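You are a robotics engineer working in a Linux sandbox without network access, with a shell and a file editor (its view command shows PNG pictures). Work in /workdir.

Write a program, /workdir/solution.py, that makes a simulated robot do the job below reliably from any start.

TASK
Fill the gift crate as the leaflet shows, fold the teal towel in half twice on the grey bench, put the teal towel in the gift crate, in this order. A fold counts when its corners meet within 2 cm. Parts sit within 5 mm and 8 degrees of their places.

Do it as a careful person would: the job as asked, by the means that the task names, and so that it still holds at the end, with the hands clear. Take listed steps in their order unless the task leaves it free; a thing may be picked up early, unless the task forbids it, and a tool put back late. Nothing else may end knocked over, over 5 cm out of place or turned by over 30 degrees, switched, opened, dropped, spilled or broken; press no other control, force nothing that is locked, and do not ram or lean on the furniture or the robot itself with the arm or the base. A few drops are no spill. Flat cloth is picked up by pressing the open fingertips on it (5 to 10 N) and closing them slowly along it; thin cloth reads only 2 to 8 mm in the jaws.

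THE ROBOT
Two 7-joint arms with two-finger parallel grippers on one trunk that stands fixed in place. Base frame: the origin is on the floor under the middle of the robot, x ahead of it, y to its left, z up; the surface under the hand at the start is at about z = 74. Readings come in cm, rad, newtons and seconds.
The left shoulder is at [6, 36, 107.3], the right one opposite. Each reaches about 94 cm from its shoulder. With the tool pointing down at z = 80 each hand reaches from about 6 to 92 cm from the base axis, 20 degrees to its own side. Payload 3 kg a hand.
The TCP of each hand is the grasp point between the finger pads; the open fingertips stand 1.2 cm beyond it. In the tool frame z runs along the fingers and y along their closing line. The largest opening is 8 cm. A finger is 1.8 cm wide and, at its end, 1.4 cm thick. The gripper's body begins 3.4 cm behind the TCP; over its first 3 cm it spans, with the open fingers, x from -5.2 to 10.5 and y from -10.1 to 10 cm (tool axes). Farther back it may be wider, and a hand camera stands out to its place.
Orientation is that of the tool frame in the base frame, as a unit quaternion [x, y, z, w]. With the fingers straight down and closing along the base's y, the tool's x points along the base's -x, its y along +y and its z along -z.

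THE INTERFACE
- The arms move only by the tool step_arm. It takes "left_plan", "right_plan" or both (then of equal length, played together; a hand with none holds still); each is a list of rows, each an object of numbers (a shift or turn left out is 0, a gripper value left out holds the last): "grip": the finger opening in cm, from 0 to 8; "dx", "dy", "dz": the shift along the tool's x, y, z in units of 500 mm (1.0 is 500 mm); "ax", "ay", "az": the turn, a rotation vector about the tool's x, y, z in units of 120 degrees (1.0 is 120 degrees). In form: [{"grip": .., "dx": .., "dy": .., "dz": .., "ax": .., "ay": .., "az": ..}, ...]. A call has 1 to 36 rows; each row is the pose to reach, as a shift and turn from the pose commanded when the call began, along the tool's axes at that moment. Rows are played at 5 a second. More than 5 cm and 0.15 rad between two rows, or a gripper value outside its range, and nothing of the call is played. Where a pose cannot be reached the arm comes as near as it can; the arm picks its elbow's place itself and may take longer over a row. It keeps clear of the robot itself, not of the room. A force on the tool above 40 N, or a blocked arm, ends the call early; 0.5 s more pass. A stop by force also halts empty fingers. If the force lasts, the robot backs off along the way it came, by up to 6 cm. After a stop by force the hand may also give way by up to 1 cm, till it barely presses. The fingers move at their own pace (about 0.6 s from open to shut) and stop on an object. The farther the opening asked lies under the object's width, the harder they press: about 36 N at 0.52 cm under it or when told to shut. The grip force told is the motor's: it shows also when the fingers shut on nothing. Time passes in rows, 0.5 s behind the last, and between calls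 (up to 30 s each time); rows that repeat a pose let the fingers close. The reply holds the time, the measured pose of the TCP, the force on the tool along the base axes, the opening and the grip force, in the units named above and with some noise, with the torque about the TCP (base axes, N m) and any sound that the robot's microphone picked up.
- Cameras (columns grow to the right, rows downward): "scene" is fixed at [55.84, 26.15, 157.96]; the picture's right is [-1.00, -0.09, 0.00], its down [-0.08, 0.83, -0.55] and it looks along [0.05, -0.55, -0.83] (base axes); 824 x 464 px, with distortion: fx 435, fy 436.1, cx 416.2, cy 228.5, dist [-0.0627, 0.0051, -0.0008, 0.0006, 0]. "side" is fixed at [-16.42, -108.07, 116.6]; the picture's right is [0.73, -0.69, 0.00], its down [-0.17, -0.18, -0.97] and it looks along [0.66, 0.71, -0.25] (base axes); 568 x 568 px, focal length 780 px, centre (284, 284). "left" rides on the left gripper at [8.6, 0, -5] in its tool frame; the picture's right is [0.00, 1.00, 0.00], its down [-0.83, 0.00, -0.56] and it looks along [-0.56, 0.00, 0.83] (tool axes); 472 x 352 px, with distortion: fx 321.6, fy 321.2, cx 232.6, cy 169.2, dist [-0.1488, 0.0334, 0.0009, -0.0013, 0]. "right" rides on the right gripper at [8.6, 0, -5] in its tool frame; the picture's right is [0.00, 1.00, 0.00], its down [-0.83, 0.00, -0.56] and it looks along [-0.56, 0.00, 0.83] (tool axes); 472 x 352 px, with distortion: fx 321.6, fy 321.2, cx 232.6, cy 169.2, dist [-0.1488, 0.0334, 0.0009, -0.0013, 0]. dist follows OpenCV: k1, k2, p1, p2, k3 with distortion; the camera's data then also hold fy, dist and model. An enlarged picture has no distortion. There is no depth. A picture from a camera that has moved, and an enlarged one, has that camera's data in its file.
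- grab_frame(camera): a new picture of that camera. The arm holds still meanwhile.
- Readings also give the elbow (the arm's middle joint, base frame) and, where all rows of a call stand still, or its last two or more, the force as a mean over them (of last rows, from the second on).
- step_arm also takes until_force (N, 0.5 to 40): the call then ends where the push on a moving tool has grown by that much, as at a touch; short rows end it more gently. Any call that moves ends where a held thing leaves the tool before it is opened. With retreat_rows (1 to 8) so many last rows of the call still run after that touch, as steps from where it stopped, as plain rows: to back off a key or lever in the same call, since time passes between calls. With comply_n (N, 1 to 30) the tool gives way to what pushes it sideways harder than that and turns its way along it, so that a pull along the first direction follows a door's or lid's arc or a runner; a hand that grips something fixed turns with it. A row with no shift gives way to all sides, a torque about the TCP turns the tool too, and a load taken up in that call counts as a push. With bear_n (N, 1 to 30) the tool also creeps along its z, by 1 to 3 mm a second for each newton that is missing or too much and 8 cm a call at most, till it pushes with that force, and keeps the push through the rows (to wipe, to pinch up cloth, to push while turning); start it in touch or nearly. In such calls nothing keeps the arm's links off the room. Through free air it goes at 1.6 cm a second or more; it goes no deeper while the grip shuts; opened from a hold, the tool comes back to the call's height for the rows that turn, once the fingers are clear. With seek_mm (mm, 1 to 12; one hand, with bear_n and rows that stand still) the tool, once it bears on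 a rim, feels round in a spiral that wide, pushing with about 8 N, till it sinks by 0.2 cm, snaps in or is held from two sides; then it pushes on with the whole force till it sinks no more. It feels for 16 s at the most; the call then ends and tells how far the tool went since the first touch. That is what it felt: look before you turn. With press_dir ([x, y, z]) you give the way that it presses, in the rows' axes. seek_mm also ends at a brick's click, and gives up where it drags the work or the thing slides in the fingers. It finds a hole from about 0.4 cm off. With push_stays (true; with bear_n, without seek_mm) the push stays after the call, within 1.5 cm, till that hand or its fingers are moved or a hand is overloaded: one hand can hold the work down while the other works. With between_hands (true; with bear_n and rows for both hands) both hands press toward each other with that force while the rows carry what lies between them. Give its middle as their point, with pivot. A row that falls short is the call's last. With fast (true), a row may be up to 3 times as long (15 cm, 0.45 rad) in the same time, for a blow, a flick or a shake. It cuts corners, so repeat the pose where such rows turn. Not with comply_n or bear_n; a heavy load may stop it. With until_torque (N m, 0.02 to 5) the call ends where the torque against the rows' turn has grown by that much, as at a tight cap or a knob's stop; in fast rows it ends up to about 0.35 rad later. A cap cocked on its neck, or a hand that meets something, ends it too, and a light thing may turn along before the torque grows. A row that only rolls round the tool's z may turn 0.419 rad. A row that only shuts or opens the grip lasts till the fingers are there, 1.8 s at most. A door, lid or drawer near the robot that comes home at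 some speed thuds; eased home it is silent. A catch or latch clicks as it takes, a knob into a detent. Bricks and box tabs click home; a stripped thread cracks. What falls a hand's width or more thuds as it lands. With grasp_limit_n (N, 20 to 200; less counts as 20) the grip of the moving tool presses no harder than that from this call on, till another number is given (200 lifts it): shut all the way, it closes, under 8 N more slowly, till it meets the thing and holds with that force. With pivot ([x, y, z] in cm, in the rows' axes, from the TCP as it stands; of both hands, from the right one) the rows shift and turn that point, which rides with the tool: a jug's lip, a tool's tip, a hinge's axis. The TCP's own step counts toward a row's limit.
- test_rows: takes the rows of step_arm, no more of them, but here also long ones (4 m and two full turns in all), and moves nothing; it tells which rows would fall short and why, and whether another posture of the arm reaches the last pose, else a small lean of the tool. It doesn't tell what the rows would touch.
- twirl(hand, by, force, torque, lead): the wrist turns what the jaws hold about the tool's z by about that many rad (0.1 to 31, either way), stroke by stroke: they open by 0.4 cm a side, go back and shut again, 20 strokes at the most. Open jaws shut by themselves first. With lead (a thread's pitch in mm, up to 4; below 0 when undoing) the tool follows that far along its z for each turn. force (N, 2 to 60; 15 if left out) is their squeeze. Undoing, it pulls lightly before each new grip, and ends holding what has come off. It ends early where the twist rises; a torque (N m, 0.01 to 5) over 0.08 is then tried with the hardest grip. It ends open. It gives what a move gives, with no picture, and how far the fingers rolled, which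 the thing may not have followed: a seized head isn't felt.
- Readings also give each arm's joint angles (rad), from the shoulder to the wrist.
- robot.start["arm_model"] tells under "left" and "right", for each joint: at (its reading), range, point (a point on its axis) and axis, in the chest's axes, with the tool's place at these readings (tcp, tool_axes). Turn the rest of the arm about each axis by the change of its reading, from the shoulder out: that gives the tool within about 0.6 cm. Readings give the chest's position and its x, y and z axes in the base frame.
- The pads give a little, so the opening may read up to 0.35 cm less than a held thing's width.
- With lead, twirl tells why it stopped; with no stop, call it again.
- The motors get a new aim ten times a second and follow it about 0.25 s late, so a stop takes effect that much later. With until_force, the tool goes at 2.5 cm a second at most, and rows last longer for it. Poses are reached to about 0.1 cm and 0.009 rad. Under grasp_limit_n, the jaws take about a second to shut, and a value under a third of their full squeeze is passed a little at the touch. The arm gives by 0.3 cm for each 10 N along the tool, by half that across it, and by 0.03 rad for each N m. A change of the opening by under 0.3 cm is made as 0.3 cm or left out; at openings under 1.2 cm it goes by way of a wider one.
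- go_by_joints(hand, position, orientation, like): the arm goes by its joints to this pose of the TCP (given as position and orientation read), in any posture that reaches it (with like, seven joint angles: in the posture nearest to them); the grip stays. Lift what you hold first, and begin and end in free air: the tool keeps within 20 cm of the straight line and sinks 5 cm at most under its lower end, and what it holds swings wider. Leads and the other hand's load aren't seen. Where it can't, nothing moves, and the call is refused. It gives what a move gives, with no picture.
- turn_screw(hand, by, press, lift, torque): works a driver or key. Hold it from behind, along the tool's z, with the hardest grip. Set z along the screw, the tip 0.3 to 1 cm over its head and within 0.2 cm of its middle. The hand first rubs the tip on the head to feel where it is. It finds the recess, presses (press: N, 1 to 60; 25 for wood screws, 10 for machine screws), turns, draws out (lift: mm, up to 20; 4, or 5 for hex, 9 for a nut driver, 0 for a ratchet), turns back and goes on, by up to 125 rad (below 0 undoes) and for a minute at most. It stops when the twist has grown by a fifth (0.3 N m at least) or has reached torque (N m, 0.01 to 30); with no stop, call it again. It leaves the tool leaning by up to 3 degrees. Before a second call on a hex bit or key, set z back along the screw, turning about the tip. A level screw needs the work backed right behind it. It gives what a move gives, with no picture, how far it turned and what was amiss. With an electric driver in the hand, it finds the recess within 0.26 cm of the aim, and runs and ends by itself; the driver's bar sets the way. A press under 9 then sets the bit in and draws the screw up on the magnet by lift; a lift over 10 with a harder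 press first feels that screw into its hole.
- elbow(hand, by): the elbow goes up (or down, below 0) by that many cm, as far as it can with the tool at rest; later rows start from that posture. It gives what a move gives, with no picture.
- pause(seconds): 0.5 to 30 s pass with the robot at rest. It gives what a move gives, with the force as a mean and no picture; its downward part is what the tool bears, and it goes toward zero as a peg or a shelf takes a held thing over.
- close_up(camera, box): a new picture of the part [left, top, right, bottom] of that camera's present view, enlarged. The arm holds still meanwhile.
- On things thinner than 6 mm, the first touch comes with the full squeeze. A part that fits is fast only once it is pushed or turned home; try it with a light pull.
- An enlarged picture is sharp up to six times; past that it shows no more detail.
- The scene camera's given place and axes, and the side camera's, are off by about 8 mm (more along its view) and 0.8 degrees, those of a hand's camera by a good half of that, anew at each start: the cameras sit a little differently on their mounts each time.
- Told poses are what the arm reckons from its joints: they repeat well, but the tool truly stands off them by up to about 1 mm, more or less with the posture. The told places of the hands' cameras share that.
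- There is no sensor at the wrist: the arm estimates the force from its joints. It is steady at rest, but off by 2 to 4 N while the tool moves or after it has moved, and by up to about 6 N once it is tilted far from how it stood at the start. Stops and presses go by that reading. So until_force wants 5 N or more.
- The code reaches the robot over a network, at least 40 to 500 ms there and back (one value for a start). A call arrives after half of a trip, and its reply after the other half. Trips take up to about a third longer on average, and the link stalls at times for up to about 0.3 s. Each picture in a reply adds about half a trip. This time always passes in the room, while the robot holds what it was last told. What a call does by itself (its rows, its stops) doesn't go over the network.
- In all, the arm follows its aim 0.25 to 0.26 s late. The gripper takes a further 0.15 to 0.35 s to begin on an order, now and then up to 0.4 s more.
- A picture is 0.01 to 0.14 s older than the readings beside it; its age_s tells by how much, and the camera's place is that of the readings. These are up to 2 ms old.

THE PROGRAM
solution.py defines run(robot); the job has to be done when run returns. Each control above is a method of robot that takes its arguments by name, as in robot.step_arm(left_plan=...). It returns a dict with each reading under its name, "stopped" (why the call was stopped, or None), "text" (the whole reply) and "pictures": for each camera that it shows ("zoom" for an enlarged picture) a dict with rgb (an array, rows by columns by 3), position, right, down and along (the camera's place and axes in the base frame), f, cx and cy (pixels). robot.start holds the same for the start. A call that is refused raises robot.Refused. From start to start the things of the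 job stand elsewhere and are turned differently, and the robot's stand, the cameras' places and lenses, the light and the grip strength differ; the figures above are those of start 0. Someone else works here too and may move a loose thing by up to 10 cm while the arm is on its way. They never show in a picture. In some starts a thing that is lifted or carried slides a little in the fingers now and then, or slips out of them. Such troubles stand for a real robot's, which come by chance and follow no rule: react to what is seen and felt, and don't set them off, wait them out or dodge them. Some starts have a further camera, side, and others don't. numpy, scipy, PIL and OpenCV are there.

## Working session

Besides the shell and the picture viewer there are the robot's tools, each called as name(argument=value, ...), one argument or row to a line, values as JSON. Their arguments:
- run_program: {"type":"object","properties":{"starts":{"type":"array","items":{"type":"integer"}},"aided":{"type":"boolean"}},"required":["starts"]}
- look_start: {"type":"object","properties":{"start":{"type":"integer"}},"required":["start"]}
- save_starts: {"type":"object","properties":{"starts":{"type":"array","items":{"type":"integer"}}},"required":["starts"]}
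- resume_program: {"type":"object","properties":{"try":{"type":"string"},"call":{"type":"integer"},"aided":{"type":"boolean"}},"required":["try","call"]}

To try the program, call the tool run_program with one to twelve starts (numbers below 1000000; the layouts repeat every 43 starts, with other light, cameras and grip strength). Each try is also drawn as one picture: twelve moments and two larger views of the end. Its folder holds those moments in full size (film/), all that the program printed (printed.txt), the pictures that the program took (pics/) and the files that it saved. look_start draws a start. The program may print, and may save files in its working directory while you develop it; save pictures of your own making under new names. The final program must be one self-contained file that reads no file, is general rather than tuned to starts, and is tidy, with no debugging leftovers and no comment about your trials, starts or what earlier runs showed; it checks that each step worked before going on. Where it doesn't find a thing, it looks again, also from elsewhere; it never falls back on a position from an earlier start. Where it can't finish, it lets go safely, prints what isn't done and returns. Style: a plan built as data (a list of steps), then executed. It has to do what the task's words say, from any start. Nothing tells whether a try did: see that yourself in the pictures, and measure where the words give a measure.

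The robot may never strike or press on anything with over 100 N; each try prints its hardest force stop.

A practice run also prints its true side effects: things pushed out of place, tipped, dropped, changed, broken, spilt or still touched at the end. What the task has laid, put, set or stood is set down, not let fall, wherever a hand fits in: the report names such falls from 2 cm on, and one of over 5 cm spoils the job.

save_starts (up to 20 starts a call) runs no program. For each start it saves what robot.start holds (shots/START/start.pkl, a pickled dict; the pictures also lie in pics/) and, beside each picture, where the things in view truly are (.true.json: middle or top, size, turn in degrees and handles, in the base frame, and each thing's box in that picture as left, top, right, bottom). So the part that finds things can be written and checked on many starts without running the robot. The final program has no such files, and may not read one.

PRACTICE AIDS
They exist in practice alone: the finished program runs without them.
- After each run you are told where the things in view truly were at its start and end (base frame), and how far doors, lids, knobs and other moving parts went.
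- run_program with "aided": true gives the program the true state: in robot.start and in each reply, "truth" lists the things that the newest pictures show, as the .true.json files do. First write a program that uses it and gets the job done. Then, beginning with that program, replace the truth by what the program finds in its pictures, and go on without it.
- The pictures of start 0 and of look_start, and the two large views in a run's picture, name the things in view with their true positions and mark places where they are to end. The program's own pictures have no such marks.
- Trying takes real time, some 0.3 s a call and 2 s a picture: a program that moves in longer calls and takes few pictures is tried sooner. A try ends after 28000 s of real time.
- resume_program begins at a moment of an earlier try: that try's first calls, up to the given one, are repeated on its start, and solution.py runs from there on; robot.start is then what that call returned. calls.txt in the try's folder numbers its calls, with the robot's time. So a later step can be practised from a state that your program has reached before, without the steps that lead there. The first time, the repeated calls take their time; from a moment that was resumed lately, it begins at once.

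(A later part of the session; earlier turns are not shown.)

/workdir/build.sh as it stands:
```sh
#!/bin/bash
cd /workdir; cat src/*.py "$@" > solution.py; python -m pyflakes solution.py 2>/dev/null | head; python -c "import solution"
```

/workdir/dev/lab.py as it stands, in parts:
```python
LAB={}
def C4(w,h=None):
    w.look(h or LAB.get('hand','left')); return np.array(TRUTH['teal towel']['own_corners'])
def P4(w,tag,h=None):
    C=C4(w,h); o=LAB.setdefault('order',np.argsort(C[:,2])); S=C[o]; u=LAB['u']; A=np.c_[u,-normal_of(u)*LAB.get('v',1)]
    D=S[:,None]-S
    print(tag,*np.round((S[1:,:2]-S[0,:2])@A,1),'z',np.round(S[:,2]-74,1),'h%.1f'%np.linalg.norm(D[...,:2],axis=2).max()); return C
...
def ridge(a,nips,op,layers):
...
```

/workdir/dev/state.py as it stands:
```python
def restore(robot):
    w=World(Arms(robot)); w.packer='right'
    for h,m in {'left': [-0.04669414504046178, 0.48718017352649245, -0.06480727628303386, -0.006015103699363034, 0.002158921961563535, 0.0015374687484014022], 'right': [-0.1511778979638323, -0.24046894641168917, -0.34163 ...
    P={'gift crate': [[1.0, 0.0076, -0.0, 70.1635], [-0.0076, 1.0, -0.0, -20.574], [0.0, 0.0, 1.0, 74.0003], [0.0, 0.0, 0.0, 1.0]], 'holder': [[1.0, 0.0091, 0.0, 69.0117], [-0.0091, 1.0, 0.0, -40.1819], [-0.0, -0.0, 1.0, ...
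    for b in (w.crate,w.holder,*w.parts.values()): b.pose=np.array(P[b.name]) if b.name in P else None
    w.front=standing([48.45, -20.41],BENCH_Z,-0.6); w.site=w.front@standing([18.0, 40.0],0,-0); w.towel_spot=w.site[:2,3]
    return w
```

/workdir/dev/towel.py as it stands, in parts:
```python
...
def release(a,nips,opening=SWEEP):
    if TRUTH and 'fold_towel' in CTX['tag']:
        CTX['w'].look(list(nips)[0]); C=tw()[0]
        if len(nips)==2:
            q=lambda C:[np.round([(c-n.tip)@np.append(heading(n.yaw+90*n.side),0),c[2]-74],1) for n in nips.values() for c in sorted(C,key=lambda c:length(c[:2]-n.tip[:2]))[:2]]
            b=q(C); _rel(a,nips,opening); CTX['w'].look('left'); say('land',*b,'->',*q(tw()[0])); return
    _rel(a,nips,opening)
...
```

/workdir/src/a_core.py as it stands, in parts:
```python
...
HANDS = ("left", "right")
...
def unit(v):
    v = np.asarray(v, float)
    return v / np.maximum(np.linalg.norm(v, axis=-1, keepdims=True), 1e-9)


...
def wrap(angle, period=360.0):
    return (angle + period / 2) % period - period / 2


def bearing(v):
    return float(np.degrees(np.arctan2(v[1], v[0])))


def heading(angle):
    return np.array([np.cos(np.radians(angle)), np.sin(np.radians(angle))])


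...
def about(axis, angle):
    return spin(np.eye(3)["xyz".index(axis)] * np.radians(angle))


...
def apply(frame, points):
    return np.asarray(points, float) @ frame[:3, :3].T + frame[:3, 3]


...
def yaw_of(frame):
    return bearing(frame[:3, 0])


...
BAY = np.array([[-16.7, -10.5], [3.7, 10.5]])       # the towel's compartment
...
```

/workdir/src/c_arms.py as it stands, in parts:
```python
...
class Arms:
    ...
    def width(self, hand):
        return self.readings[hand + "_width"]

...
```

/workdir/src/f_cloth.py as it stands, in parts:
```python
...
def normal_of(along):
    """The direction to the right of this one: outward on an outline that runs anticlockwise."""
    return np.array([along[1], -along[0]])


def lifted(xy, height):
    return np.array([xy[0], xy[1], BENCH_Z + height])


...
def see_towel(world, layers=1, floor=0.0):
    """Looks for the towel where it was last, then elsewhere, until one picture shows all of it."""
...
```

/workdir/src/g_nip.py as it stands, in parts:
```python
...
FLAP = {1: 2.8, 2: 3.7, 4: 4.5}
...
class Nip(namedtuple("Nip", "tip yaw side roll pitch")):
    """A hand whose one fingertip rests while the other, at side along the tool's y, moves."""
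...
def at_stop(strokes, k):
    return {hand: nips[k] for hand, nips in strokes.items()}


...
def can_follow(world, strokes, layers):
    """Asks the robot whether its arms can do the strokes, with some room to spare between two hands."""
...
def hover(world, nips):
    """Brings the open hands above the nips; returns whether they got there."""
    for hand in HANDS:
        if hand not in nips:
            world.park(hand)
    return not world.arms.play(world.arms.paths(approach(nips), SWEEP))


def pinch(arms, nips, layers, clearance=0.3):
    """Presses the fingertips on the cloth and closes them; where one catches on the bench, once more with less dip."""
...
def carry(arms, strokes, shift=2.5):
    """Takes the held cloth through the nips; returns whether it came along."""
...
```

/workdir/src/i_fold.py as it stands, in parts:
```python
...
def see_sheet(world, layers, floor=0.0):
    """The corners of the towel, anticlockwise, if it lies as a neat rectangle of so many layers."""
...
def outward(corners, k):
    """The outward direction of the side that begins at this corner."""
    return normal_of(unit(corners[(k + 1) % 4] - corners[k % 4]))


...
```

View /workdir/v/a.png

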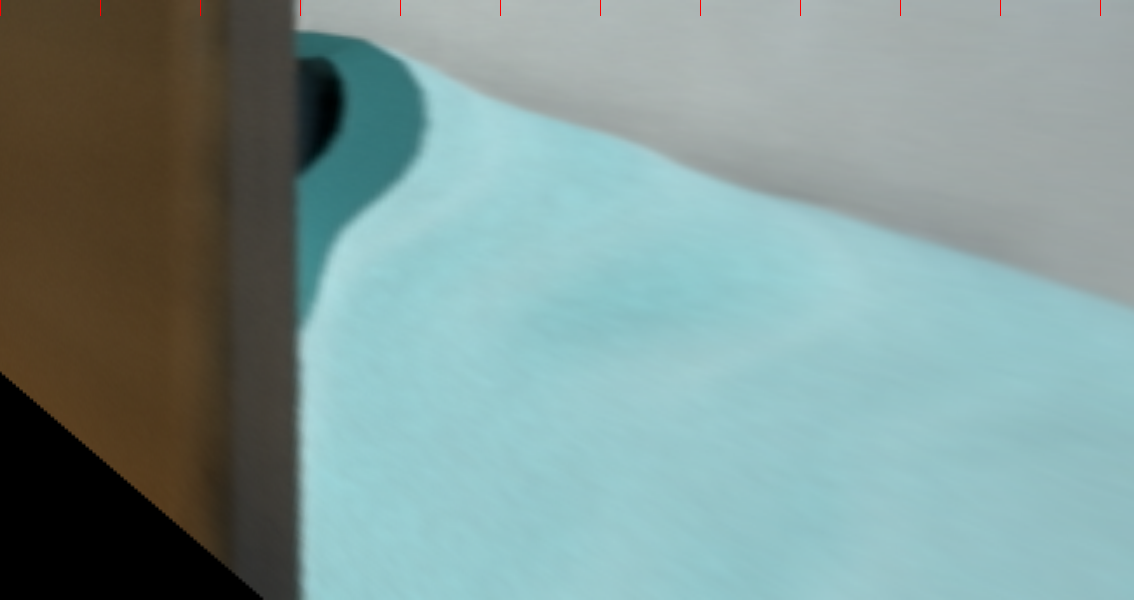

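```bash
cd /workdir
grep -n grab runs/060_start5/calls.txt | tail -n 10 | cut -d: -f2 | tr '\n' ';'; cat > dev/l1.py <<'E'
X=[1.8,7.,1.,-1.5]
def pair(w,pins,b,path,layers,pull=0.):
    m=np.mean(pins,0)
    for pitch in (0,8,16,24,32):
        st={}
        for h,p in zip(HANDS,pins):
            e=unit(p-m); st[h]=[]
            for k,(d,turn,z,r) in enumerate(path):
                R=about('z',turn)[:2,:2]; yaw=bearing(-e); side=round(wrap(b-yaw)/90)
                st[h].append(Nip(lifted(m+d+R@(p-m+e*pull/2*(k>1)),z),yaw+turn,side,r,pitch))
        if can_follow(w,st,layers): print('pitch',pitch,end=' '); return st
def midfold(w,c,out,layers,op,inset,pull,off=0.):
    a=w.arms; k=max(range(4),key=lambda k:outward(c,k)@out)
    ends=[(c[k]+c[k-1])/2,(c[(k+1)%4]+c[(k+2)%4])/2]; along=unit(ends[1]-ends[0]); out=normal_of(along); m=np.mean(ends,0)+off*out
    pins=sorted([ends[0]+inset*along+off*out,ends[1]-inset*along+off*out],key=lambda p:-p[1]); L=14.8-op/2
    path=[(6,.5*layers,0),(6,4,0),(6,L+3-off,0),(-3,L+2-off,0),(-2,L-off,0),(2.5,L-3-off/2,0),(7.5,5,12),(11,2+layers,18),(12.5,.6+.8*layers,18)]
    st=pair(w,pins,bearing(out),[((s-6)*out,0,z,r) for s,z,r in path],layers,pull)
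    hover(w,at_stop(st,0)); ridge(a,at_stop(st,0),op,layers)
    carry(a,{h:n[1:3] for h,n in st.items()},2.); print([a.width(h) for h in HANDS]); yield 'hang'
    carry(a,{h:n[3:] for h,n in st.items()},1.5) or print('failed')
    release(a,at_stop(st,-1),4); w.towel_spot=m; yield 'free'
def stow2(w,c,out,inset=2.5):
    a=w.arms; k=max(range(4),key=lambda k:outward(c,k)@out); out=outward(c,k); along=-normal_of(out)
    pins=sorted([c[k]+inset*along-FLAP[4]*out,c[(k+1)%4]-inset*along-FLAP[4]*out],key=lambda p:-p[1]); m=np.mean(pins,0)
    way=heading(yaw_of(w.crate.pose)+180); turn=wrap(bearing(way)-bearing(out)); last=apply(w.crate.pose,(*BAY.mean(0),0))[:2]+way*(7.3-FLAP[4]-.4)-m
    path=[(0*m,0,1.5,0),(0*m,0,4.5,0),(-2*out,0,17,0)]+[(last-b*way,turn,z+.6,0) for b,z in ((9,17),(9,11.5),(6,8),(2.5,4.8),(0,2.2))]
    st=pair(w,pins,bearing(out),path,4)
    hover(w,at_stop(st,0)); print(pinch(a,at_stop(st,0),4),[a.width(h) for h in HANDS])
    carry(a,{h:n[1:4] for h,n in st.items()},2.) and carry(a,{h:n[4:] for h,n in st.items()},1.3) or print('failed')
    release(a,at_stop(st,-1),FLAP[4]); w.towel_spot=m+last; LAB['u']=-way
def lab(w):
    u=heading(72); w.open_sides={1:u}; c=see_sheet(w,2); v=normal_of(u); LAB['u']=v
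    C=C4(w); s=np.argsort(C[:,:2]@v); P=[p[np.argsort(C[p,:2]@u)] for p in (s[:2],s[2:])]; LAB['order']=[P[0][1],P[0][0],P[1][0],P[1][1]]
    for t in midfold(w,c,-v,2,X[1],X[0],X[2],X[3]): P4(w,t)
    o=see_towel(w,4)[0]; stow2(w,o.corners,-v); see_towel(w,4,.6); P4(w,'crate')
def run(robot):
    w=restore(robot); lab(w)
E
./build.sh dev/state.py dev/lab.py dev/l1.py dev/hook.py dev/towel.py
```

```text
291 497.8 s grab_frame;293 498.7 s grab_frame;294 498.9 s grab_frame;301 513.2 s grab_frame;302 513.4 s grab_frame;303 513.5 s grab_frame;314 532.5 s grab_frame;321 541.2 s grab_frame;335 562.9 s grab_frame;336 563.0 s grab_frame;
```

```bash
cd /workdir && wc -l src/*.py dev/*.py && cat dev/l1.py
```

```text
   303 src/a_core.py
   383 src/b_sight.py
   211 src/c_arms.py
   266 src/d_world.py
   381 src/e_pack.py
   149 src/f_cloth.py
   226 src/g_nip.py
   211 src/h_towel.py
   212 src/i_fold.py
    31 src/z_run.py
    60 dev/aid1.py
    12 dev/drop.py
    24 dev/e1.py
    13 dev/e10.py
    28 dev/e11.py
    11 dev/e12.py
    28 dev/e13.py
    31 dev/e14.py
    16 dev/e15.py
    16 dev/e16.py
    20 dev/e17.py
    19 dev/e18.py
    13 dev/e2.py
    18 dev/e3.py
    21 dev/e4.py
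     9 dev/e5.py
    20 dev/e6.py
     6 dev/e7.py
    12 dev/e8.py
    16 dev/e9.py
    64 dev/hook.py
    37 dev/l1.py
    30 dev/l_mid.py
    41 dev/lab.py
     1 dev/only.py
    18 dev/probe.py
     8 dev/state.py
     7 dev/t1.py
    53 dev/towel.py
     4 dev/vary.py
   136 dev/x0.py
    28 dev/x1.py
    25 dev/x2.py
  3218 total
X=[1.8,7.,1.,-1.5]
def pair(w,pins,b,path,layers,pull=0.):
    m=np.mean(pins,0)
    for pitch in (0,8,16,24,32):
        st={}
        for h,p in zip(HANDS,pins):
            e=unit(p-m); st[h]=[]
            for k,(d,turn,z,r) in enumerate(path):
                R=about('z',turn)[:2,:2]; yaw=bearing(-e); side=round(wrap(b-yaw)/90)
                st[h].append(Nip(lifted(m+d+R@(p-m+e*pull/2*(k>1)),z),yaw+turn,side,r,pitch))
        if can_follow(w,st,layers): print('pitch',pitch,end=' '); return st
def midfold(w,c,out,layers,op,inset,pull,off=0.):
    a=w.arms; k=max(range(4),key=lambda k:outward(c,k)@out)
    ends=[(c[k]+c[k-1])/2,(c[(k+1)%4]+c[(k+2)%4])/2]; along=unit(ends[1]-ends[0]); out=normal_of(along); m=np.mean(ends,0)+off*out
    pins=sorted([ends[0]+inset*along+off*out,ends[1]-inset*along+off*out],key=lambda p:-p[1]); L=14.8-op/2
    path=[(6,.5*layers,0),(6,4,0),(6,L+3-off,0),(-3,L+2-off,0),(-2,L-off,0),(2.5,L-3-off/2,0),(7.5,5,12),(11,2+layers,18),(12.5,.6+.8*layers,18)]
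    st=pair(w,pins,bearing(out),[((s-6)*out,0,z,r) for s,z,r in path],layers,pull)
    hover(w,at_stop(st,0)); ridge(a,at_stop(st,0),op,layers)
    carry(a,{h:n[1:3] for h,n in st.items()},2.); print([a.width(h) for h in HANDS]); yield 'hang'
    carry(a,{h:n[3:] for h,n in st.items()},1.5) or print('failed')
    release(a,at_stop(st,-1),4); w.towel_spot=m; yield 'free'
def stow2(w,c,out,inset=2.5):
    a=w.arms; k=max(range(4),key=lambda k:outward(c,k)@out); out=outward(c,k); along=-normal_of(out)
    pins=sorted([c[k]+inset*along-FLAP[4]*out,c[(k+1)%4]-inset*along-FLAP[4]*out],key=lambda p:-p[1]); m=np.mean(pins,0)
    way=heading(yaw_of(w.crate.pose)+180); turn=wrap(bearing(way)-bearing(out)); last=apply(w.crate.pose,(*BAY.mean(0),0))[:2]+way*(7.3-FLAP[4]-.4)-m
    path=[(0*m,0,1.5,0),(0*m,0,4.5,0),(-2*out,0,17,0)]+[(last-b*way,turn,z+.6,0) for b,z in ((9,17),(9,11.5),(6,8),(2.5,4.8),(0,2.2))]
    st=pair(w,pins,bearing(out),path,4)
    hover(w,at_stop(st,0)); print(pinch(a,at_stop(st,0),4),[a.width(h) for h in HANDS])
    carry(a,{h:n[1:4] for h,n in st.items()},2.) and carry(a,{h:n[4:] for h,n in st.items()},1.3) or print('failed')
    release(a,at_stop(st,-1),FLAP[4]); w.towel_spot=m+last; LAB['u']=-way
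def lab(w):
    u=heading(72); w.open_sides={1:u}; c=see_sheet(w,2); v=normal_of(u); LAB['u']=v
    C=C4(w); s=np.argsort(C[:,:2]@v); P=[p[np.argsort(C[p,:2]@u)] for p in (s[:2],s[2:])]; LAB['order']=[P[0][1],P[0][0],P[1][0],P[1][1]]
    for t in midfold(w,c,-v,2,X[1],X[0],X[2],X[3]): P4(w,t)
    o=see_towel(w,4)[0]; stow2(w,o.corners,-v); see_towel(w,4,.6); P4(w,'crate')
def run(robot):
    w=restore(robot); lab(w)
```

```bash
cd /workdir && cat dev/lab.py && cat var.sh build.sh
```

```text
LAB={}
def C4(w,h=None):
    w.look(h or LAB.get('hand','left')); return np.array(TRUTH['teal towel']['own_corners'])
def P4(w,tag,h=None):
    C=C4(w,h); o=LAB.setdefault('order',np.argsort(C[:,2])); S=C[o]; u=LAB['u']; A=np.c_[u,-normal_of(u)*LAB.get('v',1)]
    D=S[:,None]-S
    print(tag,*np.round((S[1:,:2]-S[0,:2])@A,1),'z',np.round(S[:,2]-74,1),'h%.1f'%np.linalg.norm(D[...,:2],axis=2).max()); return C
def pat(w,h,spot,yaw,z=4,force=8,wipe=(0,0)):
    a=w.arms; T=lambda z,d=(0,0):pose(lifted(spot+np.array(d),z+TIP),tool_axes(yaw))
    a.travel(h,T(z+3),0,z=83); a.move(h,T(z),opening=0)
    a.play({h:[(T(z),0)]*10+[(T(z,np.array(wipe)*k/4),0) for k in range(1,5) if np.any(wipe)]},bear_n=force); z0=a.pose(h)[2,3]-TIP-74
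    a.move(h,shifted(a.pose(h),UP*6)); return z0
def side_option(w,corners,out,path,layers=4,along=0.,hands=HANDS,tipz=1.5):
    k=max(range(4),key=lambda k:outward(corners,k)@out); out=outward(corners,k)
    pin=(corners[k]+corners[(k+1)%4])/2-FLAP[layers]*out+along*normal_of(out)
    stops=[Stop(lifted(pin,tipz),bearing(out),TAKE)]+[Stop(lifted(pin+d*out,z),bearing(out),SET if z<3 else SWING) for d,z in path]
    return choose(w,Relief(w,None,12),[Option(0.,{h:stops}) for h in hands],layers)
def observe(w,h,target,yaw,dist=24,pitch=32,zoom=True):
    axes=tool_axes(yaw,pitch); T=pose(np.array(target)-axes@(unit([-0.56,0,0.83])*dist+LENS),axes)
    w.arms.travel(h,T,8); return T
def snap(w,h,box=(136,100,336,250)):
    p=w.arms.call('close_up',camera=h,box=list(box))['pictures']['zoom']; LOG.append(dict(cam=h,tag='snap',pic=p,t=CTX['t']))
def D4(w,tag,h):
    C=C4(w,h); o=LAB.setdefault('order',np.argsort(C[:,2])); S=C[o]; u=LAB['u']
    print(tag,np.round((S[1:,:2]-S[0,:2])@u,1),'z',np.round(S[:,2]-74,1),'w',w.arms.width(h))
def ridge(a,nips,op,layers):
    paths={}
    for h,n in nips.items():
        out=np.append(heading(n.yaw+90*n.side),0)
        paths[h]=[(n._replace(tip=n.tip-out*g/2).pose(g),g) for g in np.linspace(op,0,13)]
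    starts={h:p[0][0] for h,p in paths.items()}
    for lift,o in ((2.3,{}),(.3,dict(shift=.7))): r=a.play(a.paths({h:[shifted(s,UP*lift)] for h,s in starts.items()},op,**o),until_force=12)
    a.play({h:[p[0]]*5 for h,p in paths.items()},starts,bear_n=PRESS)
    r=a.play({h:p+p[-1:]*3 for h,p in paths.items()},starts,bear_n=PRESS)
    if r: print('ridge',r)
def shove(w,h,p,yaw,turn,shift,layers):
    a=w.arms; T=lambda s,z:pose(lifted(p+s*np.array(shift),z+TIP),tool_axes(yaw+s*turn))
    a.travel(h,T(0,5),8); a.move(h,T(0,.5*layers+.3),shift=1.)
    a.play({h:[(T(0,.5*layers+.3),8)]*4+[(T(s,.5*layers+.3),8) for s in np.linspace(0,1,24)]},bear_n=7)
    a.move(h,shifted(a.pose(h),UP*6)); w.towel_spot=p+shift
#!/bin/bash
cd /workdir; sed -i "1s/=.*/=$1/" dev/l1.py; ./build.sh dev/state.py dev/lab.py dev/l1.py dev/hook.py dev/towel.py
#!/bin/bash
cd /workdir; cat src/*.py "$@" > solution.py; python -m pyflakes solution.py 2>/dev/null | head; python -c "import solution"
```

resume_program(
  try="060_start5",
  call=301,
  aided=true,
)

```text
start 5: the program ran to its end; ended at 604 s after 56 calls; force stops 0; side effects: none; picture: runs/065_start5/film.png
truly, at the start (base frame, cm): gift crate middle [70.1, -20.6, 76.5], turned -91.0 degrees; small shampoo bottle middle [72.8, -43.4, 78.8], turned -91.0 degrees; small body wash bottle middle [78.5, -40.2, 78.8], turned -91.0 degrees; small lotion bottle middle [72.9, -37.0, 78.8], turned -91.0 degrees; hand cream jar middle [56.2, -37.3, 76.6], turned -91.0 degrees; guest soap carton middle [67.1, -40.1, 77.5], turned -91.0 degrees; lip balm middle [56.1, -44.0, 77.7], turned -91.0 degrees; scent roller middle [62.0, -35.8, 78.4], turned -91.0 degrees; nail brush carton middle [61.9, -42.5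, 77.0], turned -91.0 degrees; gift card middle [83.8, -40.3, 78.9], turned -91.0 degrees; teal towel middle [67.3, 7.5, 76.1], its own corners [[61.4, 3.4, 76.0], [64.8, 10.5, 74.2], [59.9, 9.2, 74.5], [79.4, -0.2, 74.4]], 23% lying open; grey bench top [88.5, -33.5, 74.0], turned -90.0 degrees; gift crate top [63.6, -20.5, 74.6], turned -91.0 degrees
truly, at the end (base frame, cm): gift crate middle [72.6, -27.1, 76.5], turned -73.0 degrees; small shampoo bottle middle [82.0, -15.6, 79.4], turned -106.0 degrees; small body wash bottle middle [83.6, -20.3, 79.4], turned -129.0 degrees; small lotion bottle middle [85.1, -24.8, 79.4], turned -6.0 degrees; hand cream jar middle [86.7, -30.3, 77.2], turned -40.0 degrees; guest soap carton middle [76.7, -18.4, 78.1], turned 108.0 degrees; lip balm middle [78.2, -23.5, 78.3], turned -60.0 degrees; scent roller middle [79.4, -26.9, 79.0], turned -17.0 degrees; nail brush carton middle [80.9, -31.8, 77.6], turned -73.0 degrees; gift card middle [88.3, -22.0, 81.3], turned -73.0 degrees; teal towel middle [56.6, -17.1, 77.8], its own corners [[55.3, -10.9, 74.9], [54.9, -10.9, 75.4], [49.1, -9.4, 74.3], [55.3, -9.4, 74.5]], 20% lying open; grey bench top [88.5, -33.5, 74.0], turned -90.0 degrees; gift crate top [66.4, -29.0, 74.6], turned -73.0 degrees; toiletries holder middle [71.3, -45.4, 75.7], turned -72.0 degrees; gift set leaflet middle [102.0, -28.2, 87.3], turned -88.0 degrees
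pitch 16 [0.88, 0.9]
hang [ 0.3 -0.9] [ 0.5 -0.4] [0.5 0.4] z [2.7 2.  5.1 6. ] h1.3
free [ 2.9 -0.9] [ 0.3 -0.5] [0.  0.3] z [0.3 0.6 1.4 1.5] h3.2
pitch 8 True [1.14, 0.98]
failed
crate [6.2 0. ] [ 6.2 -1.5] [ 5.8 -1.5] z [0.3 0.5 0.9 1.4] h6.4
```

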